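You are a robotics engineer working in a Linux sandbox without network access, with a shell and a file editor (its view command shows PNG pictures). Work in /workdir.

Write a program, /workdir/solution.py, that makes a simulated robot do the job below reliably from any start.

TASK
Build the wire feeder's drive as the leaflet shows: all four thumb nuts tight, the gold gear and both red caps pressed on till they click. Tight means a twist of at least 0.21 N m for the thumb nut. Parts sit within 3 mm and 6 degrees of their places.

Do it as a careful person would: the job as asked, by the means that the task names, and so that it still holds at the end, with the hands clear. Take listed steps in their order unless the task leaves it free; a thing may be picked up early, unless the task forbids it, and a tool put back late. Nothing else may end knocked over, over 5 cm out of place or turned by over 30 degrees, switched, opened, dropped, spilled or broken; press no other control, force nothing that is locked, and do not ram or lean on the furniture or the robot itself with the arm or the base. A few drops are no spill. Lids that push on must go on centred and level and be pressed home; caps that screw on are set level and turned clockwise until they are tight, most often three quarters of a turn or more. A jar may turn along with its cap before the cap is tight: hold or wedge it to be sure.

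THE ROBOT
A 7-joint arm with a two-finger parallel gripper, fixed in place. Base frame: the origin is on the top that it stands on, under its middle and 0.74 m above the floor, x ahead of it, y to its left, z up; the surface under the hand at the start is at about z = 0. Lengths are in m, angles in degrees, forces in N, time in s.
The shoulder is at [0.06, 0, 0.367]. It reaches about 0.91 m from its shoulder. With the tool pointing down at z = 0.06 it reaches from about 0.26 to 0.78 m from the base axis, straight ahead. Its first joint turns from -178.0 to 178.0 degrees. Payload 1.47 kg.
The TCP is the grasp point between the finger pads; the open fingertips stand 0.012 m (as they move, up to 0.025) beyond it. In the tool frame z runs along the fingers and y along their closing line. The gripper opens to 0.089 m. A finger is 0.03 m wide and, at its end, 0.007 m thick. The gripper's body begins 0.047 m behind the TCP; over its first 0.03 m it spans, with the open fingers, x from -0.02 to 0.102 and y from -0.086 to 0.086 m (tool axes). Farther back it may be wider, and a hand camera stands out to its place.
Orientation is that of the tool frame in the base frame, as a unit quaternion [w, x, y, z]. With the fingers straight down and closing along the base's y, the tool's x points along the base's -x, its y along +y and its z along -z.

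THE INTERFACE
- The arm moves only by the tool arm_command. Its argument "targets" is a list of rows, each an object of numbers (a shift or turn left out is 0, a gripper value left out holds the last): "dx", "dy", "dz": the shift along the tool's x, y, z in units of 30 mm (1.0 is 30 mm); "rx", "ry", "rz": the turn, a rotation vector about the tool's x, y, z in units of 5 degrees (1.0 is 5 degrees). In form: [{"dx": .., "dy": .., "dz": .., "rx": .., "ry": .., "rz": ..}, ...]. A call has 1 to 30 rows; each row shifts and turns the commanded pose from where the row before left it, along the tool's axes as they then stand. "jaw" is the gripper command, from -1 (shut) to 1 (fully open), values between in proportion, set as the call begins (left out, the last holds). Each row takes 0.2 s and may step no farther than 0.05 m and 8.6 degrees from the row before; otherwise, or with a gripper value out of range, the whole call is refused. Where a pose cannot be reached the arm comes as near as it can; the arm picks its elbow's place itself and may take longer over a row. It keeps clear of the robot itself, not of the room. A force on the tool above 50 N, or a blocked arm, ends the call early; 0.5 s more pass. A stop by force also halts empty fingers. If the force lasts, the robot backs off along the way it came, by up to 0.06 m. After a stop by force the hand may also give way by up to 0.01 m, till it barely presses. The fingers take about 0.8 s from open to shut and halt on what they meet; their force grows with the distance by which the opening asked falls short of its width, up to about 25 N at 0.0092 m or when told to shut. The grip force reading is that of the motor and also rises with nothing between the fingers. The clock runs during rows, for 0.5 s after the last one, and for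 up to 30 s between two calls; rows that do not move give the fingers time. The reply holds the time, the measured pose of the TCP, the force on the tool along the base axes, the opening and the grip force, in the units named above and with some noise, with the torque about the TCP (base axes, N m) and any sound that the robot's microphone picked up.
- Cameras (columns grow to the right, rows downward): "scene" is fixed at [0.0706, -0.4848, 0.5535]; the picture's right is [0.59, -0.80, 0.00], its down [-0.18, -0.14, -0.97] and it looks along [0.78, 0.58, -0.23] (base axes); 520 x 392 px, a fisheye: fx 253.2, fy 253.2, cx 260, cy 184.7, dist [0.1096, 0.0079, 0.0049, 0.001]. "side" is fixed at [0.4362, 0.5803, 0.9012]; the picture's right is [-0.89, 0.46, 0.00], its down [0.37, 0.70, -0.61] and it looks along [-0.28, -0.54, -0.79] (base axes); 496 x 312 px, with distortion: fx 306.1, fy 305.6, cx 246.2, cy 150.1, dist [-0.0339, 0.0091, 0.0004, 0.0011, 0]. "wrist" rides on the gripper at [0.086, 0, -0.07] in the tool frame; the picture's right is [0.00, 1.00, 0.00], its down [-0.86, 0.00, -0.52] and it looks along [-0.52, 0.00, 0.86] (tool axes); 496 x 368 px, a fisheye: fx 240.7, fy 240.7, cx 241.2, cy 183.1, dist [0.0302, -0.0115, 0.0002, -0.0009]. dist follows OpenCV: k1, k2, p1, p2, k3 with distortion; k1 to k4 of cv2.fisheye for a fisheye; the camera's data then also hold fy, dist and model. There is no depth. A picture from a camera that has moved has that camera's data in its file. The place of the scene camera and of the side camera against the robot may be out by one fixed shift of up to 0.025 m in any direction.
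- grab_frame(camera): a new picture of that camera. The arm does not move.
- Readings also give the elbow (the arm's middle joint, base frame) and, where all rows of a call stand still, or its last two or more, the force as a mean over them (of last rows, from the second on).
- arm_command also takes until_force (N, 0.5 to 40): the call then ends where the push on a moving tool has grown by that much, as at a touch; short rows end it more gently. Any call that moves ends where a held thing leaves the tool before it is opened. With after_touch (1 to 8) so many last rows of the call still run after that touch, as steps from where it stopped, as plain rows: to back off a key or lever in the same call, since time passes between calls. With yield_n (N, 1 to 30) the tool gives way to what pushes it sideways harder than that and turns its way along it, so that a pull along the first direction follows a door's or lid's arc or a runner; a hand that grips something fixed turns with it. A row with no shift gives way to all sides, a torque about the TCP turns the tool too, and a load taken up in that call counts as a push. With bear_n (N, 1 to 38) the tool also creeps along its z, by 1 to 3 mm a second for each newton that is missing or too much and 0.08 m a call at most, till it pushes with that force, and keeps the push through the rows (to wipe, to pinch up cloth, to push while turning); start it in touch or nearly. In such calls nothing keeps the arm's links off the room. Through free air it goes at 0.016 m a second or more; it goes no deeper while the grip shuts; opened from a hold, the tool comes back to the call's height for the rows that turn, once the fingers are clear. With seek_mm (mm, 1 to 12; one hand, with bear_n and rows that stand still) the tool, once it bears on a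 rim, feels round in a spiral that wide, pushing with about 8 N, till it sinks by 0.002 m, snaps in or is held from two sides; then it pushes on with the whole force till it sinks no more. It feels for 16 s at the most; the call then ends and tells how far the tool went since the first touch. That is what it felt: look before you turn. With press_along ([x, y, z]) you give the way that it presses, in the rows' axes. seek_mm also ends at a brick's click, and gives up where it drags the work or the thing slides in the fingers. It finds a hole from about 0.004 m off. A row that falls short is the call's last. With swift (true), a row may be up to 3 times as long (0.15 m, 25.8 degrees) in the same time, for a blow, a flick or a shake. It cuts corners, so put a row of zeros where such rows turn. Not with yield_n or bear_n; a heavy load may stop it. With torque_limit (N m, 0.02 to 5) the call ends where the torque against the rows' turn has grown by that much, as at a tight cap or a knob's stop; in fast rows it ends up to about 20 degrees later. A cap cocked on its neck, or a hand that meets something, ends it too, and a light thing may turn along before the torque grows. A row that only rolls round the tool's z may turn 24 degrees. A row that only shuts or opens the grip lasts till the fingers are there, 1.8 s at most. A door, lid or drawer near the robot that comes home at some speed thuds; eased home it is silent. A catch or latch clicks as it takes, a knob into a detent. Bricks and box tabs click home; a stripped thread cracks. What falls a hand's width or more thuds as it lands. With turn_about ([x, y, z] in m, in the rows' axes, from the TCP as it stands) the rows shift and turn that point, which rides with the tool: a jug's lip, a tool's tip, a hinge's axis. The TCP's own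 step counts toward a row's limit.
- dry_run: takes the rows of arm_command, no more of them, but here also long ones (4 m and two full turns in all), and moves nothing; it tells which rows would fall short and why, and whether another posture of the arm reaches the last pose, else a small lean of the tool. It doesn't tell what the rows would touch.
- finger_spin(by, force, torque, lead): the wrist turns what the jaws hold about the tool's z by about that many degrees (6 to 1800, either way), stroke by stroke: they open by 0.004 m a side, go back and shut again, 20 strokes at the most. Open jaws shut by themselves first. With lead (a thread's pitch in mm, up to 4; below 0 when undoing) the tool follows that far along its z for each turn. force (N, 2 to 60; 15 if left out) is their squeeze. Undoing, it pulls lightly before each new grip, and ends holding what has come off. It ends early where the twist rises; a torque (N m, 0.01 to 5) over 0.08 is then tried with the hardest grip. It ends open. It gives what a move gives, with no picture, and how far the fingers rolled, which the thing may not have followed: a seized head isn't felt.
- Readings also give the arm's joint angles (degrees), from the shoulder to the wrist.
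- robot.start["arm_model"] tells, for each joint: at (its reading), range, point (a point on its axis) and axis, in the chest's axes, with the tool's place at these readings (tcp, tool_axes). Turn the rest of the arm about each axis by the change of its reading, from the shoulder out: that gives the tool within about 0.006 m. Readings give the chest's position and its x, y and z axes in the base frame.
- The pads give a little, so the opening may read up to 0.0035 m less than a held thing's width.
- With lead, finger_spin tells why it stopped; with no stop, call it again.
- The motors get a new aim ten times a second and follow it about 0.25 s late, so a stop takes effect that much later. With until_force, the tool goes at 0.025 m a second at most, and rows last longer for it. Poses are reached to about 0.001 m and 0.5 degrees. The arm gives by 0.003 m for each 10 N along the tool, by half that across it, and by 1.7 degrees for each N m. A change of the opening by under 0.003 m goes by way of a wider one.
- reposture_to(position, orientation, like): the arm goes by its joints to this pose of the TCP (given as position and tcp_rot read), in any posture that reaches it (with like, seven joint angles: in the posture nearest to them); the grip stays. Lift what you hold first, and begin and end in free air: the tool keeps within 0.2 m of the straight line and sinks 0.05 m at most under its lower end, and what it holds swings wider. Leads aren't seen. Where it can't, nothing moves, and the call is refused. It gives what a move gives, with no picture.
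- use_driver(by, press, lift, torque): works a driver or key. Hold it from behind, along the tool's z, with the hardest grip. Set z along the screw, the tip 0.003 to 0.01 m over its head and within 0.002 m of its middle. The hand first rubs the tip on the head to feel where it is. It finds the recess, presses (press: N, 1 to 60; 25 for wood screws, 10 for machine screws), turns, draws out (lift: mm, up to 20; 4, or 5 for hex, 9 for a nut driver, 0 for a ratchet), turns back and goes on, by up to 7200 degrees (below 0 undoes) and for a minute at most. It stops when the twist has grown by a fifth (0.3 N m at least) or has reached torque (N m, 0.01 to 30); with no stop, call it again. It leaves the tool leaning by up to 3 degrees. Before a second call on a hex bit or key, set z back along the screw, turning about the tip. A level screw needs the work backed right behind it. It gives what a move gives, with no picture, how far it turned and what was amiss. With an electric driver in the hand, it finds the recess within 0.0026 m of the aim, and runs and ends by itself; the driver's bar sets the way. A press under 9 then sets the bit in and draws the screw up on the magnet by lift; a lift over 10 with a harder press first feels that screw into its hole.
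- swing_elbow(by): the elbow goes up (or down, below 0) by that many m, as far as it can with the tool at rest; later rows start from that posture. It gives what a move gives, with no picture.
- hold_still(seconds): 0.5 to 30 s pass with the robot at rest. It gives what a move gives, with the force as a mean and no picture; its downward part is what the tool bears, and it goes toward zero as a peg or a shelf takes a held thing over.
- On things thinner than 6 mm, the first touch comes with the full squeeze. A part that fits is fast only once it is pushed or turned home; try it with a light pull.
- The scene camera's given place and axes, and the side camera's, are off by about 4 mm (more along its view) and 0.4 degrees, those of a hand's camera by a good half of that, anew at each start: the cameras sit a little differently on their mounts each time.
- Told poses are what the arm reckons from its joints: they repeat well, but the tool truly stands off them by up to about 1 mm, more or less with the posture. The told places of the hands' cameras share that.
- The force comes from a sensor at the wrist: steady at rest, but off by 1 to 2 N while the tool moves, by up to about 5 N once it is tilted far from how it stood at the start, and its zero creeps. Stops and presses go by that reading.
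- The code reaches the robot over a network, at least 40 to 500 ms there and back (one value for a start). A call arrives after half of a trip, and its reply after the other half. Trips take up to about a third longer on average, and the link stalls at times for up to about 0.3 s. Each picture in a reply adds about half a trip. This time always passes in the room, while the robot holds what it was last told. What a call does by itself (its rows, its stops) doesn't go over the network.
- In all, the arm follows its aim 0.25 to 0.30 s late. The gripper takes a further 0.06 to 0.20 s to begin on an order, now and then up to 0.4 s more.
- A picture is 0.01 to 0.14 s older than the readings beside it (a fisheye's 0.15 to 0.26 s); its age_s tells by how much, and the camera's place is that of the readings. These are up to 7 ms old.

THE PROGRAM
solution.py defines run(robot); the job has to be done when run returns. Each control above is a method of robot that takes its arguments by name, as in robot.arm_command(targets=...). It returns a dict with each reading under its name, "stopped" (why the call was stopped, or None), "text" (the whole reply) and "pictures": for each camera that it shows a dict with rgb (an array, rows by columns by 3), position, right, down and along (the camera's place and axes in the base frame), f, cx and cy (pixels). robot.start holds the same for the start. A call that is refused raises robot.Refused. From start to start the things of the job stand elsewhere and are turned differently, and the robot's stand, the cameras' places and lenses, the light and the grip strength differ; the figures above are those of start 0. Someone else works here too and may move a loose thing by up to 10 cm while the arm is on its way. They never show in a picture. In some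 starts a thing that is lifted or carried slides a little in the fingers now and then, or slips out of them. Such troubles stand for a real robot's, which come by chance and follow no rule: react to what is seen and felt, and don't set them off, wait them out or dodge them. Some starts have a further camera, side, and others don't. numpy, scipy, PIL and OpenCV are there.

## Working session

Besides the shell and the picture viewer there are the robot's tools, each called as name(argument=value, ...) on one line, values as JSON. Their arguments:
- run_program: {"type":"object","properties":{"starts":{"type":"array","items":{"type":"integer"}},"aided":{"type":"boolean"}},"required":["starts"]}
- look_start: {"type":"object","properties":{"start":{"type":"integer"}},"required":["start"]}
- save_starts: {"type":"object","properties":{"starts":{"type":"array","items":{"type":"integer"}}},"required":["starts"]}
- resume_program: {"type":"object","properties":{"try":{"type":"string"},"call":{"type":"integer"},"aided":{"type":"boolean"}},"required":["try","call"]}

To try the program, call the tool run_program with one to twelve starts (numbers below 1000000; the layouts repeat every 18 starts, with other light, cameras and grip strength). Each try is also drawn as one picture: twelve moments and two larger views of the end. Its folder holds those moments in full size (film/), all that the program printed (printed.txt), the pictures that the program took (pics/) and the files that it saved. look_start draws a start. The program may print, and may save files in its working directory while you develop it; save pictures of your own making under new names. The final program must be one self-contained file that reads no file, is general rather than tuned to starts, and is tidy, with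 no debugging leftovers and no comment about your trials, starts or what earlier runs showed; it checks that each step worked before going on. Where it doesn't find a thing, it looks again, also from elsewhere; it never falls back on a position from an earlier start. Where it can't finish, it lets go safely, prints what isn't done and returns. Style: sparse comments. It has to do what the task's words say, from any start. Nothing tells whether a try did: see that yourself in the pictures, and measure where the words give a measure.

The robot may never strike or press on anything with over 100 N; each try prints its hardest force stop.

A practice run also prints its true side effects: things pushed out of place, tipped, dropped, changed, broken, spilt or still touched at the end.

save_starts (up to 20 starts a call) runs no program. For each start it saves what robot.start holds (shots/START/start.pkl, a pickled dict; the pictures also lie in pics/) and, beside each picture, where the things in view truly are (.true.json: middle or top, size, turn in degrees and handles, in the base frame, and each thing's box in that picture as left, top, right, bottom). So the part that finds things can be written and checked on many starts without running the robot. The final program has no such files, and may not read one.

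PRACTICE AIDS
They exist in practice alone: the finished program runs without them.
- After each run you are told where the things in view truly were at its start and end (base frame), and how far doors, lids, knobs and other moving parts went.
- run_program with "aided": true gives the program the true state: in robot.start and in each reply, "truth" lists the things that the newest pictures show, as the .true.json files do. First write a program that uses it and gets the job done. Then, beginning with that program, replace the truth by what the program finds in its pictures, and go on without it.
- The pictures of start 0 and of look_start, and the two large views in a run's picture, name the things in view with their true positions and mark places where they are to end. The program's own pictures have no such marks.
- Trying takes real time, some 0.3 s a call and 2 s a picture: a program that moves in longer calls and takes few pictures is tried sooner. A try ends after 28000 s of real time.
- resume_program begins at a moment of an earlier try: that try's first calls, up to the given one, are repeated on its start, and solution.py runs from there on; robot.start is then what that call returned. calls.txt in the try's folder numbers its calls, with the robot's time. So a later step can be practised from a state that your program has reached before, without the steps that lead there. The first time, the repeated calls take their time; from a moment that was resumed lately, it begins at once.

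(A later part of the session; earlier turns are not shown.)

```bash
cd /workdir && ls && wc -l src/*.py && cat build.sh && cat dev/trace.py
```

```text
build.sh
dev
mont.py
pics
runs
shots
solution.py
src
start0
  177 src/a_geometry.py
   87 src/b_parts.py
  137 src/c_body.py
  161 src/d_view.py
   91 src/e_scene.py
  154 src/f_find.py
  187 src/g_arm.py
   65 src/h_grip.py
  343 src/i_job.py
 1402 total
#!/bin/sh
# ./build.sh [final | extra-dev-file]
cd /workdir && cat src/[a-z]_*.py > dev/sol.py
if [ "$1" = final ]; then cp dev/sol.py solution.py; else cat dev/sol.py dev/trace.py $1 > solution.py; fi


# ======== dev tracing (not part of the final program)
import pickle, time, traceback
_F = None
_VIEWS = []
_T = [0.0]
np.set_printoptions(suppress=True, precision=1, linewidth=220)
def say(*a):
    print('%6.1f' % _T[0], *a, file=_F, flush=True)
def _fmt(t):
    return '%s %s yaw %.0f lean %.0f sc %.2f' % (t.kind.name, t.middle.round(1), heading(t.pose), lean(t.pose), t.score)
class Proxy:
    def __init__(s, r):
        s._r = r; s.start = r.start; s.Refused = r.Refused; s.n = 0
    def __getattr__(s, name):
        def call(**kw):
            s.n += 1
            try:
                o = getattr(s._r, name)(**kw)
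            except s._r.Refused as e:
                say('REFUSED', name, e, {k: v for k, v in kw.items() if k != 'targets'}); raise
            if name == 'grab_frame':
                s.truth = o.get('truth'); say('#%d pic %d' % (s.n, len(_VIEWS))); s.pic = o['pictures']['wrist']; return o
            _T[0] = o['time_s']
            a = {k: (round(v, 2) if isinstance(v, float) else v) for k, v in kw.items() if k not in ('targets', 'position', 'orientation', 'like')}
            rows = kw.get('targets', [])
            say('#%d' % s.n, name[:3], len(rows), 'rz%.0f' % (5 * sum(r['rz'] for r in rows)), a or '', (1000 * np.array(o['position'])), 'F', o['force'], 'Tz', o['wrist_torque'][2], 'gap %.1f/%s' % (1000 * o['finger_gap'], o['gripper_force']),
                np.array(o['joint angles']).round().astype(int).tolist(), (o['stopped'] or '')[:90], o.get('heard') or '', 'SHORT' if 'out of reach' in o['text'] else '')
            return o
        return call
def _wrap(owner, name, after):
    f = getattr(owner, name) if not isinstance(owner, dict) else owner[name]
    def g(*a, **k):
        t = time.process_time(); r = f(*a, **k); after(r, a, time.process_time() - t); return r
    owner.__setitem__(name, g) if isinstance(owner, dict) else setattr(owner, name, g)
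_run = run
def run(robot):
    global _F
    _F = open('out.txt', 'w'); robot = Proxy(robot); job = Job(robot); t0 = time.time()
    _wrap(Arm, 'look', lambda r, a, t: _VIEWS.append(dict(pic=robot.pic, tool=r.tool, gap=a[0].gap, truth=robot.truth, call=robot.n, built=len(job.built), load=a[0].load and (a[0].load.kind.name, a[0].load.pose.copy()))))
    _wrap(globals(), 'find_parts', lambda r, a, t: say('found %.1fs' % t, *['\n         ' + _fmt(x) for x in r]))
    _wrap(globals(), 'find_load', lambda r, a, t: say('load', np.round(r, 1)))
    _wrap(Job, 'calibrate', lambda r, a, t: say('plate', a[1].plate[:3, 3], round(heading(a[1].plate), 2), 'mount', a[0].arm.mount[:3, 3], rotvec(a[0].arm.mount).round(2).tolist()))
    _wrap(Job, 'best_grip', lambda r, a, t: say('grip %.1fs' % t, _fmt(a[1]), r and (unpolar(r.tool), round(r.cost, 1), 'slanted' if r.seat is None else '')))
    _wrap(Job, 'seats', lambda r, a, t: say('===== step', len(job.built), a[1].kind.name, '%.1fs' % t, [(unpolar(g.tool)[:4].round().tolist(), round(g.cost, 1)) for g in r]))
    _wrap(Job, 'line_up', lambda r, a, t: say('goal', r[:3, 3], 'plate shift', (r @ job.arm.load.pose - a[1])[:3, 3].round(2).tolist()))
    _wrap(Job, 'lower', lambda r, a, t: say('touch at %.1f' % r))
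    _wrap(Job, 'insert', lambda r, a, t: say('seated', (job.arm.pose - a[1])[:3, 3]))
    _wrap(Trouble, '__init__', lambda r, a, t: say('TROUBLE', a[1]))
    try:
        DEV(job) if 'DEV' in globals() else job.build()
    except Exception:
        say(traceback.format_exc()); print(traceback.format_exc()[-600:])
    finally:
        pickle.dump(dict(views=_VIEWS, mount=job.arm.mount, plate=job.bench and job.bench.plate), open('log.pkl', 'wb'))
        print('sim %.0f s, real %.0f s, %d calls' % (_T[0], time.time() - t0, robot.n))
```

```bash
cd /workdir && cat src/a_geometry.py src/b_parts.py src/c_body.py
```

```text
"""Builds the wire feeder's drive. Lengths are in mm, angles in degrees, poses are 4x4 matrices."""
from dataclasses import dataclass, replace
from functools import cached_property, lru_cache
from heapq import heappop, heappush
from itertools import islice, product

import cv2
import numpy as np
from scipy.ndimage import maximum_filter1d
from scipy.spatial.transform import Rotation


# ---------------------------------------------------------------- geometry

def shift(x=0.0, y=0.0, z=0.0):
    pose = np.eye(4)
    pose[:3, 3] = x, y, z
    return pose


def turn(x=0.0, y=0.0, z=0.0):
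    pose = np.eye(4)
    pose[:3, :3] = cv2.Rodrigues(np.radians([x, y, z]))[0]
    return pose


def rotvec(pose):
    return Rotation.from_matrix(pose[:3, :3]).as_rotvec(degrees=True)


def apply(pose, points):
    return np.asarray(points, float) @ pose[:3, :3].T + pose[:3, 3]


def norm(vectors):
    return np.sqrt(np.square(vectors).sum(-1))


def wrap(angle):
    return (angle + 180) % 360 - 180


def atan(y, x):
    return np.degrees(np.arctan2(y, x))


def ramp(value, low, high):
    return np.clip((value - low) / (high - low), 0, 1)


def heading(pose):
    return atan(pose[1, 0], pose[0, 0])


def lean(pose):
    return np.degrees(np.arccos(np.clip(pose[2, 2], -1, 1)))


inv = np.linalg.inv
DOWN = turn(x=180)


def tool_pose(point, yaw, tilt=0.0):
    """The camera stands toward yaw from the TCP; a positive tilt lowers it."""
    return shift(*point) @ turn(z=yaw) @ turn(y=tilt) @ DOWN


def segment(a, b, step):
    length = norm(b - a)
    count = int(round(length / step))
    along = (np.arange(count)[:, None] + 0.5) / max(count, 1)
    return np.hstack([a + (b - a) * along, np.tile((b - a) / max(length, 1e-9), (count, 1))])


class Shape:
    """A union of boxes and rods, each a (pose, half sizes, is rod) triple."""

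    def __init__(self, solids=()):
        self.solids = list(solids)
        self.rims = {}

    def __add__(self, other):
        return Shape(self.solids + other.solids)

    def at(self, pose):
        return Shape((pose @ own, half, is_rod) for own, half, is_rod in self.solids)

    def grown(self, margin):
        return Shape((own, half + margin, is_rod) for own, half, is_rod in self.solids)

    def near(self, point, radius):
        return Shape(s for s, d in zip(self.solids, self.distances([point])[:, 0]) if d < radius)

    @cached_property
    def core(self):
        return self.grown(-0.2)

    @cached_property
    def arrays(self):
        return (np.array([s[0] for s in self.solids]).reshape(-1, 4, 4),
                np.array([s[1] for s in self.solids]).reshape(-1, 1, 3),
                np.array([s[2] for s in self.solids], bool).reshape(-1, 1))

    @cached_property
    def corners(self):
        angles = np.radians(np.arange(0, 360, 15))
        ring = np.array([(np.cos(a), np.sin(a), z) for a in angles for z in (-1, 1)])
        cube = np.array(list(product((-1, 1), repeat=3)))
        return [apply(own, (ring if is_rod else cube) * half) for own, half, is_rod in self.solids]

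    def local(self, points):
        poses = self.arrays[0]
        return (np.asarray(points, float)[None] - poses[:, None, :3, 3]) @ poses[:, :3, :3]

    def distances(self, points):
        _, half, is_rod = self.arrays
        local = self.local(points)
        over = np.abs(local) - half
        x = np.where(is_rod, np.hypot(local[..., 0], local[..., 1]) - half[..., 0], over[..., 0])
        y, z = np.where(is_rod, -1e3, over[..., 1]), over[..., 2]
        outside = np.sqrt(np.maximum(x, 0) ** 2 + np.maximum(y, 0) ** 2 + np.maximum(z, 0) ** 2)
        return outside + np.minimum(np.maximum(np.maximum(x, y), z), 0)

    def distance(self, points):
        return self.distances(points).min(0, initial=1e3)

    def hides(self, eye, points):
        _, half, is_rod = self.arrays
        start = self.local([eye])
        way = self.local(points) - start + 1e-9
        a, b = (-half - start) / way, (half - start) / way
        enter, leave = np.minimum(a, b).max(2), np.maximum(a, b).min(2)
        square = (way[..., :2] ** 2).sum(2)
        middle = -(way[..., :2] * start[..., :2]).sum(2) / square
        chord = np.sqrt(np.maximum(middle ** 2 - ((start[..., :2] ** 2).sum(2) - half[..., 0] ** 2) / square, 0))
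        enter = np.where(is_rod, np.maximum(enter, middle - chord), enter)
        leave = np.where(is_rod, np.minimum(leave, middle + chord), leave)
        return ((enter < leave) & (enter < 1) & (leave > 0) & (half.min(2) > 0)).any(0)

    def edges(self, step, eye=None):
        """Rows of point and tangent along all rims and, seen from eye, along the rods' flanks."""
        if step not in self.rims:
            rows = [np.zeros((0, 6))]
            for (own, half, is_rod), corners in zip(self.solids, self.corners):
                if is_rod:
                    a = np.linspace(0, 2 * np.pi, max(12, int(2 * np.pi * half[0] / step)), endpoint=False)
                    for z in {-half[2], half[2]}:
                        ring = apply(own, np.c_[half[0] * np.cos(a), half[0] * np.sin(a), z + 0 * a])
                        rows.append(np.hstack([ring, np.c_[-np.sin(a), np.cos(a)] @ own[:3, :2].T]))
                else:
                    rows += [segment(corners[i], corners[i + k], step)
                             for i in range(8) for k in (1, 2, 4) if not i & k]
            self.rims[step] = np.vstack(rows)
        rows = [self.rims[step]]
        for own, half, is_rod in self.solids:
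            if is_rod and eye is not None and half[2] > step / 2:
                x, y, _ = (eye - own[:3, 3]) @ own[:3, :3]
                for a in np.arctan2(y, x) + np.arccos(half[0] / max(np.hypot(x, y), half[0])) * np.array([1, -1]):
                    rows.append(segment(*apply(own, half * [(np.cos(a), np.sin(a), z) for z in (-1, 1)]), step))
        return np.vstack(rows)


def box(x0, x1, y0, y1, z0, z1):
    low, high = np.array([x0, y0, z0], float), np.array([x1, y1, z1], float)
    return Shape([(shift(*(low + high) / 2), np.abs(high - low) / 2, False)])


def rod(radius, z0, z1, x=0.0, y=0.0):
    return Shape([(shift(x, y, (z0 + z1) / 2), np.array([radius, radius, (z1 - z0) / 2]), True)])


def bore(radius, z0, z1):
    return rod(radius, z0, z0) + rod(radius, z1, z1)


def union(shapes):
    return sum(shapes, Shape())


# ---------------------------------------------------------------- the kit

@dataclass(eq=False)
class Kind:
    """A kind of part. Its origin is the foot of its bore or body, and it is gripped along its y."""
    name: str
    colour: str
    shape: Shape
    width: float
    tips: float             # height of the fingertips over the foot, when gripped
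    travel: float           # how far it sinks from the first touch to its seat
    period: int = 0         # the turn after which it looks the same, 0 if round
    tipped: tuple = ()      # rotation vectors of the other ways in which it can lie
    reversible: bool = False
    offset: float = 0.0     # where along its x it is gripped

    @cached_property
    def corners(self):
        return np.vstack(self.shape.corners)

    @cached_property
    def middle(self):
        return (self.corners.min(0) + self.corners.max(0)) / 2

    def resting(self, rotation):
        """The pose with that rotation which touches z = 0 and has its middle over the origin."""
        x, y, _ = apply(rotation, self.middle)
        return shift(-x, -y, -apply(rotation, self.corners)[:, 2].min()) @ rotation


@dataclass(eq=False)
class Thing:
    kind: Kind
    pose: np.ndarray
    score: float = 1.0

    @property
    def shape(self):
        return self.kind.shape.at(self.pose)

    @property
    def middle(self):
        return apply(self.pose, self.kind.middle)


GUIDE = box(-12, 12, -7, 7, 0, 39.5) + (rod(4.4, 12, 18) + rod(3, 18, 24)).at(shift(z=32) @ turn(y=90))
ON_SIDE, OTHER_SIDE, ON_BACK, ON_HEAD = (90, 0, 0), (-90, 0, 0), (0, -90, 0), (180, 0, 0)
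OUTLET = Kind("outlet guide", "yellow", GUIDE, 14, 22, 8, 360, (ON_SIDE, OTHER_SIDE, ON_BACK, ON_HEAD))
INLET = Kind("inlet guide", "blue", GUIDE, 14, 22, 8, 360, (ON_SIDE, OTHER_SIDE, ON_BACK, ON_HEAD))
MIDDLE = Kind("middle guide", "black", box(-10, 10, -7, 7, 0, 39.5), 14, 22, 8, 180, (ON_SIDE, ON_BACK))
DRIVE_GEAR = Kind("drive gear", "yellow", rod(19, 0, 12) + rod(9.9, 12, 24) + bore(5.4, 0, 24),
                  20, 14, 20, 0, ((120, 0, 0), ON_SIDE, ON_HEAD))
ROLL_GEAR = Kind("roll gear", "white", rod(19, 0, 12) + rod(16, 12, 16) + rod(11, 16, 28) + bore(5.3, 0, 28),
                 22, 18, 42, 0, ((119, 0, 0), ON_SIDE, ON_HEAD))
ARM = Kind("pressure arm", "green", box(-11, 63, -10, 10, 0, 16) + rod(5, 16, 38, 54) + bore(5.4, 0, 16),
           20, 4, 30, 360, (ON_SIDE, OTHER_SIDE, (0, -160, 0)), offset=4)
GROOVED_ROLL = Kind("grooved roll", "steel", rod(19.5, 0, 12) + bore(11.3, 0, 12), 39, 2.5, 26, 0, (ON_SIDE,), True)
NUT = Kind("thumb nut", "yellow", rod(14.2, 0, 17) + bore(4.3, 0, 17), 29, 3.5, 13, 0, (ON_SIDE,), True)
PRESSURE_ROLL = Kind("pressure roll", "black", rod(19.5, 0, 12) + bore(5.4, 0, 12),
                     39, 2.5, 22, 0, (ON_SIDE,), True, offset=6)
CAP = Kind("red cap", "red", rod(8.8, 0, 13.2) + rod(6.6, 13.2, 15.4), 18, 3.5, 10, 0, (ON_SIDE, ON_HEAD))
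KINDS = (OUTLET, INLET, MIDDLE, DRIVE_GEAR, ROLL_GEAR, ARM, GROOVED_ROLL, NUT, PRESSURE_ROLL, CAP)

# The plate's origin is the top of its middle pocket; x runs with the wire, y toward the motor.
PLATE_HEIGHT = 46
POCKETS = union(box(x - half, x + half, -7.5, 7.5, 0, 0) for x, half in ((-78, 12.5), (0, 10.5), (78, 12.5)))
STUDS = rod(5, 0, 20, 0, -41.3) + union(
    rod(5, 0, 28, 34 * s, -20) + rod(4, 28, 42, 34 * s, -20) + rod(5, 0, 16, 84 * s, 40) + rod(4, 16, 30, 84 * s, 40)
    + rod(3, 0, 11, 48.3 * s, 40.5) + rod(3, 0, 11, 58.3 * s, 15.25) for s in (-1, 1))
PLATE = box(-104.8, 104.8, -71.7, 61.7, 0, 0) + POCKETS + STUDS
HOUSING = (box(-105, 105, -72, 62, -12, 0) + box(-92, 92, -60, 50, -PLATE_HEIGHT, -12)
           + box(-114, 114, -12, 12, -PLATE_HEIGHT, 8 - PLATE_HEIGHT)
           + rod(21, 50, 126).at(shift(z=-24) @ turn(x=-90)))
LEAFLET = box(-212, 212, 0, 2, 0, 308).at(turn(x=-28))

STEPS = (
    [(OUTLET, shift(78, 0, -8) @ turn(z=180)), (MIDDLE, shift(0, 0, -8)), (INLET, shift(-78, 0, -8)),
     (DRIVE_GEAR, shift(0, -41.3, 0))]
    + [(ROLL_GEAR, shift(34 * s, -20, 0)) for s in (-1, 1)]
    + [(ARM, shift(84 * s, 40, 0) @ turn(z=atan(-20, -50 * s))) for s in (-1, 1)]
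    + [(GROOVED_ROLL, shift(34 * s, -20, 16)) for s in (-1, 1)]
    + [(NUT, shift(34 * s, -20, 28)) for s in (-1, 1)]
    + [(NUT, shift(84 * s, 40, 16)) for s in (-1, 1)]
    + [(PRESSURE_ROLL, shift(34 * s, 20, 16)) for s in (-1, 1)]
    + [(CAP, shift(34 * s, 20, 28)) for s in (-1, 1)])


# ---------------------------------------------------------------- the robot's body

OPEN = 88.8
SHOULDER = np.array([60.0, 0, 367])
AXES = np.eye(3)[[2, 1, 2, 1, 2, 1, 2]]
LINKS = np.array([[0, 0, 0], [0, 0, 0], [52.5, 0, 293], [-77.5, 0, 342.5], [0, 0, 0], [-76, 0, 246.8], [0, 0, 0]])
LIMITS = np.array([[-168, 168], [-110, 112], [-168, 168], [44, 179], [-168, 168], [-92, 170], [-168, 168.0]])
STAND = (box(-150, 141, -128, 215, 70, 104) + rod(116, 0, 70) + rod(66, 104, 430, 60)
         + rod(40, 104, 1000, -105, 175))


def tip(gap):
    """How far the fingertips stand beyond the TCP."""
    return np.sqrt(55 ** 2 - (35.465 - (OPEN - gap) / 2) ** 2) - 30.04


def gripper(gap):
    end, inner = tip(gap), gap / 2
    finger = (box(-15, 15, inner, inner + 7.3, end - 17, end) + box(-15, 15, inner, inner + 12.5, end - 40, end - 17)
              + box(-16, 16, inner, inner + 20, end - 54, end - 40)
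              + box(-18, 18, inner + 2, inner + 43, -80, end - 54))
    return finger + finger.at(turn(z=180)) + box(-27, 27, -56, 56, -90, -47)


@lru_cache
def hand_points(gap):
    """Points on the hand's surface, in the tool frame."""
    fingers = gripper(gap)
    rest = (rod(44, -150, -90) + rod(44, -200, -150) + box(-62, -30, -25, 25, -135, -90)
            + box(72, 116, -22, 22, -107, -63) + box(35, 90, -15, 15, -135, -95))
    points = fingers.edges(4)[:, :3]
    return np.vstack([points[points[:, 2] > tip(gap) - 41], fingers.edges(14)[:, :3], *fingers.corners,
                      rest.edges(20)[:, :3], *rest.corners[2:]])


def room(poses, gap, obstacles, load=None):
    """The least distance of the hand and its load from the obstacles, less an allowance for all but the fingers."""
    points = hand_points(round(gap))
    allowance = 6 * ramp(tip(gap) - points[:, 2], 30, 70)
    if load:
        carried = load.shape.edges(8)[:, :3]
        points, allowance = np.vstack([points, carried]), np.r_[allowance, np.full(len(carried), 8)]
    return min((obstacles.near(pose[:3, 3], 230).distance(apply(pose, points)) - allowance).min() for pose in poses)


def azimuth(point):
    return atan(point[1] - SHOULDER[1], point[0] - SHOULDER[0])


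def radius(point):
    return norm(point[:2] - SHOULDER[:2])


def polar(bearing, distance, height, twist=0.0, roll=0.0, tilt=0.0):
    """A tool pose round the first joint; at twist 0 the camera stands outward."""
    return (shift(*SHOULDER[:2]) @ turn(z=bearing) @ shift(distance, 0, height)
            @ turn(roll, tilt) @ turn(z=twist) @ DOWN)


def unpolar(pose):
    bearing = azimuth(pose[:3, 3])
    local = turn(z=-bearing) @ pose @ DOWN
    axis = np.array([-local[1, 2], local[0, 2]])
    leaning = axis / max(norm(axis), 1e-9) * atan(norm(axis), local[2, 2])
    return np.array([bearing, radius(pose[:3, 3]), pose[2, 3], heading(turn(*-leaning) @ local), *leaning])


def sweep(*corners):
    """Polar coordinates, one row of the arm apart, that lead from the first corner through the others."""
    way = []
    for start, end in zip(corners, corners[1:]):
        change = end - start
        length = norm(change[:3] * [np.radians(max(start[1], end[1])), 1, 1])
        leaning = np.radians(max(norm(start[4:]), norm(end[4:])))
        turning = np.hypot(change[0] + change[3], norm(change[4:]) + leaning * abs(change[0]))
        way += list(np.linspace(start, end, 1 + int(np.ceil(max(length / 46, turning / 7.5) - 1e-3)))[1:])
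    return way


def chain(joints):
    """The tool's pose, and each joint's place and axis."""
    pose, places, axes = shift(*SHOULDER), [], []
    for angle, axis, link in zip(joints, AXES, LINKS):
        places.append(pose[:3, 3])
        axes.append(pose[:3, :3] @ axis)
        pose = pose @ turn(*angle * axis) @ shift(*link)
    return pose @ turn(z=180), np.array(places), np.array(axes)


def track(joints, poses):
    """The joint angles with which the arm would follow the poses, or None where it can't."""
    path = [np.array(joints, float)]
    for goal in poses:
        joints = path[-1]
        for _ in range(12):
            pose, places, axes = chain(joints)
            error = np.r_[(goal - pose)[:3, 3] / 300, cv2.Rodrigues(goal[:3, :3] @ pose[:3, :3].T)[0][:, 0]]
            if norm(error) < 0.003:
                break
            jacobian = np.hstack([np.cross(axes, pose[:3, 3] - places) / 300, axes])
            joints = joints + np.degrees(jacobian @ np.linalg.solve(jacobian.T @ jacobian + 2e-4 * np.eye(6), error))
        low, high = np.minimum(LIMITS[:, 0], path[0] - 2), np.maximum(LIMITS[:, 1], path[0] + 2)
        if norm(error) >= 0.003 or (joints < low).any() or (joints > high).any():
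            return None
        path.append(joints)
    return path


def gate(side, bearing, twist=0.0):
    """The pose and joints at which the arm takes up a posture.

    Side 0 has the elbow up. Sides 1 and -1 have it to the left or right, with the wrist
    turned over, which reaches close to the stand.
    """
    if side:
        pose = polar(bearing, 330, 255, twist)
        joints = [bearing + 66 * side, 63, -103 * side, 129, -119 * side, -82, 116 * side - twist]
    else:
        pose, joints = polar(bearing, 260, 170, twist), [bearing, -24, 0, 170, 0, 34, -twist]
    path = track(np.clip(joints, *LIMITS.T), [pose])
    return pose, path and path[-1]


def strain(side, joints):
    """Above zero where the joints have strayed from a side's posture."""
    if side:
        return max(abs(joints[4] + 95 * side) - 47, joints[5] + 20, 15 - joints[1])
    return abs(joints[4]) - 75


def arm_room(joints, obstacles):
    """The least distance of the arm's links from the obstacles."""
    _, places, _ = chain(joints)
    elbow, wrist = places[3], places[4]
    return obstacles.distance(np.vstack([np.linspace(elbow, wrist, 6), 0.3 * SHOULDER + 0.7 * elbow])).min() - 58
```

```bash
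cd /workdir && cat src/g_arm.py src/h_grip.py
```

```text
# ---------------------------------------------------------------- moving the arm

class Trouble(Exception):
    """A step went wrong; another try may mend it."""


def row(step):
    values = np.r_[step[:3, 3] / 30, rotvec(step) / 5].round(5)
    return dict(zip(("dx", "dy", "dz", "rx", "ry", "rz"), values.tolist()))


def close_to(pose, other, distance, angle):
    error = inv(pose) @ other
    return norm(error[:3, 3]) < distance and norm(rotvec(error)) < angle


def raised(pose, height):
    return shift(z=max(0, height - pose[2, 3])) @ pose


def line(start, end, step=45.0):
    change = inv(start) @ end
    count = int(max(norm(change[:3, 3]) / step, norm(rotvec(change)) / 7.5)) + 1
    return [start @ shift(*change[:3, 3] * i / count) @ turn(*rotvec(change) * i / count) for i in range(1, count + 1)]


class Arm:
    """The robot, with the pose that its rows start from and the part that it holds."""

    def __init__(self, robot):
        self.robot, self.side, self.mount = robot, 0, np.eye(4)
        self.obstacles, self.ground = STAND, Shape()
        self.load, self.width, self.clicked = None, 0.0, False
        self.read(robot.start)

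    def read(self, reply, aim=None):
        w, x, y, z = reply["tcp_rot"]
        self.pose = self.aim = shift(*1000 * np.array(reply["position"]))
        self.pose[:3, :3] = Rotation.from_quat([x, y, z, w]).as_matrix()
        self.joints, self.gap = np.array(reply["joint angles"], float), 1000 * reply["finger_gap"]
        self.twist, self.stopped = reply["wrist_torque"][2], reply.get("stopped")
        self.clicked |= any(sound in str(reply.get("heard")) for sound in ("snap", "click"))
        if aim is not None and close_to(self.pose, aim, 2, 1):
            error = inv(self.pose) @ aim
            self.aim = self.pose @ shift(*0.6 * error[:3, 3]) @ turn(*0.6 * rotvec(error))

    def follow(self, poses, gap=None, **options):
        """Runs through the poses and tells whether it got to the last."""
        if gap is not None:
            options["jaw"] = float(np.clip(2 * gap / OPEN - 1, -1, 1))
        for first in range(0, len(poses), 30):
            batch = poses[first:first + 30]
            rows = [row(inv(a) @ b) for a, b in zip([self.aim] + batch, batch)]
            self.read(self.robot.arm_command(targets=rows, **options), batch[-1])
            if self.load and self.gap < self.width - 5:
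                raise Trouble(f"the {self.load.kind.name} slipped out of the fingers")
            if self.stopped or not close_to(self.pose, batch[-1], 6, 3):
                return False
        return True

    def travel(self, poses, gap=None):
        if not self.follow(poses, gap):
            raise Trouble("the arm fell short of its aim")

    def move(self, goal, gap=None):
        self.travel(line(self.aim, goal), gap)

    def feel(self, goal, force=5, gap=None):
        """Moves gently toward the goal and tells whether it touched something."""
        self.follow([self.aim] * 2 * (gap is not None) + line(self.aim, goal, 10), gap, until_force=force)
        return bool(self.stopped)

    def press(self, force, rows=3, **options):
        self.follow([self.aim] * rows, bear_n=force, **options)

    def grip(self, gap):
        self.follow([self.aim], gap)

    def look(self):
        return View(self.robot.grab_frame(camera="wrist")["pictures"]["wrist"], self.pose, self.gap, self.mount)

    def reposture(self, side, pose, joints):
        x, y, z, w = Rotation.from_matrix(pose[:3, :3]).as_quat().tolist()
        self.read(self.robot.reposture_to(position=(pose[:3, 3] / 1000).tolist(), orientation=[w, x, y, z],
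                                          like=joints.tolist()), pose)
        if np.abs(self.joints - joints).max() > 45:
            raise Trouble("the arm didn't take up its posture")
        self.side = side

    def postures(self, side, joints, poses):
        """The joints along the poses, if the arm can follow them clear of the obstacles."""
        distance = radius(apply(poses[-1], (0, 0, -120)))
        if distance > 480 if side else distance < 255:
            return None
        path = track(joints, poses)
        if not path or min(arm_room(q, self.obstacles) for q in path[:0:-2]) < 0:
            return None
        return path if max(strain(side, q) for q in path) <= max(0, strain(side, joints) + 3) else None

    def reaches(self, pose):
        end = unpolar(pose)
        for side in (0, -1, 1):
            start, joints = gate(side, end[0])
            poses = [polar(*where) for where in np.linspace(unpolar(start), end, 6)]
            if joints is not None and self.postures(side, joints, poses):
                return True
        return False

    def leg(self, side, pose, joints, goals, gap):
        """Poses that lead to the first goal, as low as is safe, if the arm can go on to the other goals."""
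        start, end = unpolar(pose), unpolar(goals[0])
        end[3] = start[3] + joints[6] - wrap(start[3] + joints[6] - end[3])
        inward = [np.array([where[0], 300, where[2], where[3], 0, 0]) for where in (start, end)]
        everything = self.obstacles + self.ground
        for corners in ([start, end], [start, *inward, end]):
            way = np.array([start] + sweep(*corners))
            if not self.postures(side, joints, [polar(*where) for where in way[::3]] + goals):
                continue
            for where in way:
                while (free := room([polar(*where)], gap, everything, self.load)) < 8 and where[2] < 260:
                    where[2] += 12 - free
            way[:, 2] = maximum_filter1d(way[:, 2], 3)
            poses = [polar(*where) for where in sweep(start, *way, end)] or goals[:1]
            if room(poses, gap, self.obstacles, self.load) > 0 and self.postures(side, joints, poses + goals):
                return poses
        return None

    def can_swing(self, start, end, gap):
        """Whether the arm may go straight from one set of joint angles to another."""
        path = np.linspace(start, end, 12)
        poses = np.array([chain(joints)[0] for joints in path])
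        points = poses[:, :3, 3]
        return (points[:, 2].min() > points[[0, -1], 2].min() - 38
                and norm(points - np.linspace(points[0], points[-1], 12)).max() < 185
                and room(poses, gap, self.obstacles.grown(15) + self.ground, self.load) > 0
                and min(arm_room(joints, self.obstacles) for joints in path) > 0)

    def route(self, goals, gap):
        """A way to the goals: rows, the gates to pass by the joints, and rows again."""
        if direct := self.leg(self.side, self.aim, self.joints, goals, gap):
            return direct, [], []
        here, there = unpolar(self.aim), unpolar(goals[0])
        likely = 1 if there[3] > 45 else -1
        bearings = sorted(range(-80, 81, 20), key=lambda b: (b - here[0]) ** 2 + (b - there[0]) ** 2)
        for side, bearing in product((0, likely, -likely), bearings):
            sides = [side] if side == self.side else list(dict.fromkeys((self.side, 0, side)))
            gates = [(s, *gate(s, bearing, np.clip(there[3], -45, 45))) for s in sides]
            stops = [joints for _, _, joints in gates]
            if any(joints is None for joints in stops) or not (last := self.leg(*gates[-1], goals, gap)):
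                continue
            if all(self.can_swing(a, b, gap) for a, b in zip(stops, stops[1:])):
                for entry in (gates[0][1], raised(self.aim, 190), polar(here[0], 320, 190, here[3])):
                    first = self.leg(self.side, self.aim, self.joints, [entry], gap)
                    if first and self.can_swing(track(self.joints, first)[-1], stops[0], gap):
                        return first, gates, last
        return None

    def go(self, goal, gap=None, then=()):
        """Travels to the goal, in a posture that also reaches the poses in then."""
        route = self.route([goal, *then], gap or self.gap)
        if not route:
            raise Trouble("the arm found no way")
        first, gates, last = route
        self.travel(first, gap)
        for side, pose, joints in gates:
            if np.abs(self.joints - joints).max() > 15 or not close_to(self.aim, pose, 3, 1):
                self.reposture(side, pose, joints)
        self.travel(last)

    def roll_room(self, direction):
        """How far the hand can roll about its own axis; positive is clockwise from above."""
        joints, angle = self.joints, 0
        while abs(angle) < 360:
            pose = self.pose @ turn(z=angle + 10 * direction)
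            path = self.postures(self.side, joints, [pose])
            if not path or strain(self.side, path[-1]) > 0 or room([pose], self.gap, self.obstacles) < 12:
                break
            joints, angle = path[-1], angle + 10 * direction
        return angle

    def roll(self, angle, gap, sink=0.0, step=23.5, **options):
        """Sets the fingers, sinks, and then rolls the hand."""
        count = int(np.ceil(abs(angle) / step))
        lowered = self.aim @ shift(z=sink)
        self.follow([self.aim] * 3 + [lowered @ turn(z=a) for a in np.linspace(0, angle, count + 1)], gap, **options)


# ---------------------------------------------------------------- grips

APPROACH = 50
NARROW, RELEASE, WIDE = 4, 6, 12    # how much wider than a part the fingers stand


@dataclass
class Grip:
    tool: np.ndarray            # the tool's pose as it shuts
    held: np.ndarray            # the part's pose in the tool
    width: float
    cost: float
    seat: np.ndarray = None     # the part's pose on the plate; None if it has to be set down and gripped anew
    opening: float = 0.0

    def __lt__(self, other):
        return self.cost < other.cost

    @property
    def before(self):
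        return self.tool @ shift(z=-APPROACH)


def spun(thing):
    return [thing.pose @ turn(z=angle) for angle in range(0, 360, thing.kind.period or 10)]


def holds(kind):
    """The part's poses in the tool with which it can be fitted."""
    return [inv(shift(kind.offset, 0, kind.tips + tip(kind.width)) @ turn(z=flip) @ DOWN)
            for flip in ((0, 180) if kind.offset or kind.period == 360 else (0,))]


def righting_tilt(held):
    """The tool's tilt that brings a held part nearest to upright, and what is then still missing."""
    needed = atan(-held[0, 2], -held[2, 2])
    tilt = np.clip(needed, -60, 40)
    return tilt, abs(needed - tilt)


def fitting_grips(thing, seats):
    if lean(thing.pose) < 10:
        for seat, pose in product(seats, spun(thing)):
            yield Grip(pose @ inv(seat.held), seat.held, seat.width, seat.cost, seat.seat)


def slanted_grips(thing):
    """Grips for bringing a part into the open or standing it up."""
    for (own, half, is_rod), corners in zip(thing.shape.solids, thing.shape.corners):
        for spin, tilt in product(range(0, 360, 20 if is_rod else 90), (-60, -45, -30, -15, 0, 15, 30, 40)):
            axis, width = (own @ turn(z=spin))[:3, 1], 2 * half[int(spin % 180 == 0)]
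            if half[2] < 5 or abs(axis[2]) > 0.18:
                continue
            centred = tool_pose(own[:3, 3], atan(axis[1], axis[0]) + 90, tilt) @ shift(z=10)
            later, missing = righting_tilt(inv(centred) @ thing.pose)
            low_side = -9 * np.sign(tilt) * (tilt * later > 0)
            for aside, roll in product({low_side} if tilt else (0, -9, 9), (0, -8, 8) + (-16, 16, -24, 24) * int(width < 30)):
                tips = centred @ shift(aside) @ turn(x=roll)
                lowest = apply(tips, list(product((-15, 15), (-width / 2 - 13, width / 2 + 13), (0,))))[:, 2].min()
                tips = shift(z=max(0, corners[:, 2].min() + 1.5 - lowest)) @ tips
                cost = (tilt ** 2 + later ** 2) / 500 + abs(roll) / 3 + abs(aside - low_side) / 5 + missing / 3
                yield Grip(tips @ shift(z=-tip(width)), inv(tips @ turn(x=-roll) @ shift(z=-tip(width))) @ thing.pose,
                           width, cost + abs(width - 25) / 15)
```

```bash
cd /workdir && cat src/i_job.py
```

```text
# ---------------------------------------------------------------- the job

HOVER, SEATED = 14, 3.5
PITCH, TIGHT, TIGHTENING = 2.0, 0.23, 0.29
LOOKALIKES = ("black", "steel", "white")


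class Job:
    def __init__(self, robot):
        self.arm, self.troubles = Arm(robot), (Trouble, robot.Refused)
        self.bench, self.loose, self.built = None, [], []
        self.fallen, self.leads, self.misses = set(), [], []

    # ---- looking

    def survey(self, distance):
        arm = self.arm
        arm.move(raised(arm.aim, 410), OPEN)
        bearing = azimuth(arm.pose[:3, 3])
        start = polar(bearing, distance, 410)
        arm.reposture(0, start, track([bearing, -5, 0, 115, 0, 70, 0], [start])[-1])
        views = []
        for index, bearing in enumerate(np.linspace(88, -88, 9) * (1 if bearing > 0 else -1)):
            arm.go(polar(bearing, distance, 410, tilt=0 if index % 2 else -28))
            views.append(arm.look())
        bench = Bench(views)
        if bench.plate_support < 0.3:
            raise Trouble("the drive's plate wasn't found")
        arm.obstacles = STAND + bench.tall
        arm.ground = box(-999, 999, -999, 999, -99, 40) + box(-115, 115, -82, 126, -99, 45).at(bench.plate)
        self.calibrate(bench, views)
        self.bench = bench
        self.loose = find_parts([self.sight(view) for view in views], bench, SHOULDER, 900)

    def calibrate(self, bench, views):
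        """Fits the camera's mount and the plate together, from pictures with the hand turned."""
        def model(x, view):
            return inv(view.told @ shift(*x[:3]) @ turn(*x[3:6])) @ bench.plate @ shift(*x[6:8]) @ turn(z=x[8])

        middle, close = bench.plate[:3, 3], []
        for twist in (0, 100, -100):
            self.arm.go(polar(azimuth(middle), max(radius(middle), 270), 135, twist))
            close.append(self.arm.look())
        x, support = fit(views + close, PLATE, model, (3, 3, 3, 0.3, 0.3, 0.3, 9, 9, 3), (12, 8, 5, 3, 2, 2), STAND)
        if support < 0.5:
            raise Trouble("the pictures of the plate don't agree")
        bench.plate = bench.plate @ shift(*x[6:8]) @ turn(z=x[8])
        self.arm.mount = shift(*x[:3]) @ turn(*x[3:6])
        for view in views:
            view.mount = self.arm.mount

    @property
    def standing(self):
        return self.bench.fixed + union(thing.shape for thing in self.built)

    def sight(self, view):
        return Sight(view, self.bench.tint, self.standing.grown(2))

    def look(self, centre, reach):
        """Takes a picture and renews what is known of the loose parts near the centre."""
        sight = self.sight(self.arm.look())

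        def in_view(thing):
            return sight.seen(apply(thing.pose, thing.kind.corners))

        found = [thing for thing in find_parts([sight], self.bench, centre, reach, self.fallen) if in_view(thing) > 0.6]
        self.loose = found + [thing for thing in self.loose
                              if (norm(thing.middle[:2] - centre[:2]) > reach - 25 or in_view(thing) < 0.9)
                              and all(norm(thing.middle - other.middle) > 22 for other in found)]
        return found

    def look_over(self, point):
        for height in (210, 300, 390):
            distance = radius(point)
            pose = polar(azimuth(point), np.clip(distance + 30, 270, 580), height, tilt=-30 * ramp(distance, 480, 700))
            if room([pose], OPEN, self.arm.obstacles) > 20:
                self.arm.go(pose, OPEN)
                self.look(point, 190)
                return

    def search(self, kind):
        """The loose parts of a kind, likeliest first; where none is known, it looks for one."""
        def doubt(thing):
            return (max(0, SURE - thing.score) + norm(thing.middle - self.bench.plate[:3, 3]) / 1e4
                    + 0.1 * sum(norm(thing.middle - miss) < 15 for miss in self.misses))

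        def known(limit):
            return sorted((thing for thing in self.loose if thing.kind is kind and doubt(thing) < limit), key=doubt)

        while self.leads:
            self.look_over(self.leads.pop())
        colours = LOOKALIKES if kind.colour in LOOKALIKES else (kind.colour,)
        points = [thing.middle for thing in sorted(self.loose, key=lambda thing: thing.score)
                  if thing.kind.colour in colours]
        rings = [polar(bearing * way, distance, 0)[:3, 3]
                 for distance, way in ((280, 1), (480, -1), (700, 1)) for bearing in range(-110, 111, 22)]
        for point in points + [point for point in rings if self.bench.margin([point])[0] > 0]:
            if known(0.26):
                break
            self.fallen.add(kind)
            self.look_over(point)
        if not known(9):
            raise Trouble(f"no {kind.name} was found")
        return known(9)

    # ---- picking up and setting down

    def effort(self, tool):
        return abs(wrap(unpolar(tool)[3] - 40 * self.arm.side)) / 100

    def seats(self, goal):
        """For each way of holding the part, the grip that has the most room on the plate."""
        kind, seats = goal.kind, []
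        around = self.standing.near(goal.middle, 80)
        for held in holds(kind):
            options = []
            for pose in spun(goal):
                tool, gap = pose @ inv(held), kind.width + RELEASE
                if room([tool, shift(z=80) @ tool], gap, self.arm.obstacles) > 10:
                    cost = self.effort(tool) - 5 * min(room([tool], gap, around), 2)
                    options.append(Grip(tool, held, kind.width, cost, pose))
            seats += islice((grip for grip in sorted(options) if self.arm.reaches(grip.tool)), 1)
        return seats

    def best_grip(self, thing, seats):
        arm = self.arm
        others = self.standing + union(other.shape for other in self.loose if other is not thing)
        others = (others.near(thing.middle, 150) + arm.obstacles.grown(6)).near(thing.middle, 300)
        for grips in (fitting_grips(thing, seats), slanted_grips(thing)):
            queue, routes = sorted(replace(grip, cost=grip.cost + self.effort(grip.tool)) for grip in grips), 0
            while queue and routes < 8:
                grip = heappop(queue)
                if grip.opening:
                    routes += 1
                    if arm.route([grip.before, grip.tool], grip.opening):
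                        return grip
                elif (free := room([grip.tool], grip.width + NARROW, others)) > 1 and arm.reaches(grip.tool):
                    way = [grip.tool @ shift(z=-APPROACH / 2)] + [shift(z=z) @ grip.before for z in (0, 30, 60)]
                    if (free := min(free, room(way, grip.width + NARROW, others), WIDE - NARROW)) > 1:
                        heappush(queue, replace(grip, cost=grip.cost + 8 / free - 1, opening=grip.width + NARROW + free))
        return None

    def approach(self, kind, seats):
        """Brings the open hand before a part of the kind; returns the part, as seen from there, and its grip."""
        arm = self.arm
        for thing in self.search(kind):
            self.leads = [thing.middle]
            if grip := self.best_grip(thing, seats):
                break
        for looks in range(3):
            if not grip:
                raise Trouble(f"the {kind.name} can't be gripped where it lies")
            if close_to(arm.aim, grip.before, 15, 15) and track(arm.joints, [grip.before, grip.tool]):
                arm.move(grip.before, grip.opening)
            else:
                arm.go(grip.before, grip.opening, then=[grip.tool])
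            if looks and norm(thing.middle - self.leads[0]) < 7:
                return thing, grip
            self.leads = [thing.middle]
            thing = next((other for other in self.look(thing.middle, 100)
                          if other.kind is kind and norm(other.middle - thing.middle) < 30), None)
            if not thing:
                break
            grip = self.best_grip(thing, seats)
        self.misses += self.leads
        raise Trouble(f"the {kind.name} isn't where it was")

    def fetch(self, kind, seats):
        arm = self.arm
        thing, grip = self.approach(kind, seats)
        arm.feel(grip.tool)
        if close_to(arm.pose, grip.tool, 3, 3):
            arm.grip(0)
            if abs(arm.gap - grip.width) < 2.5:
                across, _, along = (inv(arm.pose) @ grip.tool)[:3, 3]
                arm.load, arm.width = Thing(kind, shift(across, 0, along) @ grip.held), grip.width
                self.loose.remove(thing)
                self.leads = []
                return grip
            arm.grip(max(arm.gap + NARROW, grip.opening))
        self.misses.append(thing.middle)
        arm.move(grip.before)
        raise Trouble(f"the fingers didn't get the {kind.name}")

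    def set_down(self):
        """Stands the held part on a free piece of the bench."""
        arm, load = self.arm, self.arm.load
        spots = self.bench.spots
        free = (self.standing + union(thing.shape for thing in self.loose)).distance(spots + (0, 0, 10))
        costs = (norm(spots - arm.pose[:3, 3]) + 20 * np.maximum(0, 75 - np.minimum(free, self.bench.margin(spots)))
                 + 20 * np.maximum(0, np.abs(norm(spots[:, :2] - SHOULDER[:2]) - 450) - 140))
        tilt, _ = righting_tilt(load.pose)
        points = np.vstack([hand_points(round(arm.gap)), apply(load.pose, load.kind.corners)])
        for spot, twist in product(spots[np.argsort(costs)[:100:5]], (0, -90, 90, -160, 160)):
            tool = tool_pose(spot, azimuth(spot) + twist, tilt) @ shift(*-load.middle)
            tool = shift(z=-apply(tool, points)[:, 2].min()) @ tool
            if room([tool], OPEN, self.standing) > 15 and arm.reaches(tool):
                arm.go(shift(z=25) @ tool, then=[tool])
                arm.feel(shift(z=-8) @ tool, 4)
                self.loose.append(Thing(load.kind, shift(*spot) @ load.kind.resting(turn(*rotvec(tool @ load.pose)))))
                self.let_go(APPROACH)
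                return
        raise Trouble("there is no room on the bench")

    def let_go(self, retreat):
        arm = self.arm
        arm.load = None
        arm.grip(arm.width + RELEASE)
        arm.follow(line(arm.aim, arm.aim @ shift(z=-retreat)))

    # ---- fitting

    def line_up(self, seat):
        """Holds the part over its seat, looks, and returns the tool's pose that would seat it."""
        arm, load, plate = self.arm, self.arm.load, self.bench.plate
        goal = seat @ inv(load.pose)
        arm.go(shift(z=load.kind.travel + HOVER) @ goal, then=[goal])
        view = arm.look()
        across, along = find_load(Sight(view, self.bench.tint, Shape()), load)
        load.pose = shift(across, 0, along) @ load.pose
        if abs(along) > 3 or abs(across) > 3:
            raise Trouble(f"the {load.kind.name} slid in the fingers")
        screen = union(thing.shape for thing in self.built) + load.shape.at(view.tool)
        x, support = fit([view], PLATE, lambda x, _: inv(view.pose) @ shift(*x[:3]) @ plate @ turn(z=x[3]),
                         (2, 2, 2, 0.5), (5, 3, 2), screen.grown(1) + STAND)
        if support > 0.5:
            seat = shift(*x[:3]) @ plate @ turn(z=x[3]) @ inv(plate) @ seat
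        return seat @ inv(load.pose)

    def lower(self, goal):
        """Lowers the part till it touches; tells how far over its seat that is."""
        arm = self.arm
        over = shift(z=arm.load.kind.travel + HOVER - 4) @ goal
        arm.follow([over] + line(over, shift(z=-5) @ goal, 10), until_force=5)
        return self.height(goal)

    def height(self, goal):
        return self.arm.pose[2, 3] - goal[2, 3]

    def insert(self, goal):
        arm, kind = self.arm, self.arm.load.kind
        arm.clicked = False
        if self.lower(goal) > kind.travel - 5:
            arm.press(10, seek_mm=3)
        if kind is ARM and SEATED < self.height(goal) < kind.travel - 5:
            arm.follow([arm.aim @ turn(z=4 * np.sin(i * np.pi / 8)) for i in range(17)], bear_n=6)
        if kind in (DRIVE_GEAR, CAP):
            for force in (12, 18, 24):
                if not arm.clicked and self.height(goal) < kind.travel - 2:
                    arm.press(force, 6)
            if not arm.clicked:
                raise Trouble(f"the {kind.name} didn't click")
            return
        if SEATED < self.height(goal) < kind.travel - 5:
            arm.press(10, seek_mm=2)
        if abs(self.height(goal)) > SEATED:
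            raise Trouble(f"the {kind.name} didn't go home")

    def screw(self, goal):
        arm, width = self.arm, NUT.width
        back = arm.roll_room(-1)
        arm.roll(back, 0)
        goal = goal @ arm.load.pose @ turn(z=-back) @ inv(arm.load.pose)
        if abs(self.lower(goal) - NUT.travel) > SEATED:
            raise Trouble("the thumb nut missed its stud")
        arm.roll(arm.roll_room(1), 0, sink=2.5, torque_limit=0.12)
        height = self.height(goal)
        if not arm.feel(shift(z=5) @ arm.pose, 3):
            raise Trouble("the thumb nut didn't take the thread")
        arm.load = None
        for _ in range(24):
            arm.roll(arm.roll_room(-1), width + RELEASE, sink=self.height(goal) - max(height, 0) - 4)
            angle, before = arm.roll_room(1), self.height(goal)
            arm.roll(angle, width - 6, sink=PITCH * angle / 360, torque_limit=0.1)
            height += self.height(goal) - before
            if arm.stopped and self.tighten():
                return
        raise Trouble("the thumb nut didn't get tight")

    def tighten(self):
        arm = self.arm
        arm.roll(max(arm.roll_room(-1), -90), NUT.width + RELEASE)
        slack = arm.twist
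        arm.grip(0)
        arm.roll(min(arm.roll_room(1), 100), 0, step=4, torque_limit=TIGHTENING)
        return bool(arm.stopped) or abs(arm.twist - slack) > TIGHT

    def install(self, goal):
        arm, kind = self.arm, goal.kind
        seats = self.seats(goal)
        if not seats:
            raise Trouble(f"the {kind.name}'s place is out of reach")
        grip = self.fetch(kind, seats)
        if grip.seat is None:
            arm.move(shift(z=10) @ grip.before)
            self.set_down()
            return False
        tool = self.line_up(grip.seat)
        if kind is NUT:
            self.screw(tool)
        else:
            self.insert(tool)
        self.built.append(goal)
        self.let_go(APPROACH)
        return True

    def recover(self):
        """Frees the hand after a step that went wrong."""
        arm = self.arm
        if arm.load and arm.gap > arm.width - 5:
            try:
                self.set_down()
            except self.troubles as trouble:
                print(f"Setting it down failed: {trouble}.")
        if arm.load and arm.gap < arm.width - 5:
            self.fallen.add(arm.load.kind)
            self.leads.append(arm.pose[:3, 3])
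            arm.load = None

    def persist(self, task, tries):
        for attempt in range(tries):
            try:
                if not self.arm.load and task(attempt):
                    return True
            except self.troubles as trouble:
                print(f"Trying again: {trouble}.")
            self.recover()
        return False

    def build(self):
        if self.persist(lambda attempt: self.survey(400 + 40 * attempt) or True, 3):
            for kind, place in STEPS:
                if not self.persist(lambda _: self.install(Thing(kind, self.bench.plate @ place)), 10):
                    break
        self.persist(lambda _: self.arm.move(raised(self.arm.aim, 200)) or True, 2)
        missing = [kind.name for kind, _ in STEPS[len(self.built):]]
        print(f"Not fitted: {', '.join(missing)}." if missing else "The drive is built.")


def run(robot):
    Job(robot).build()
```

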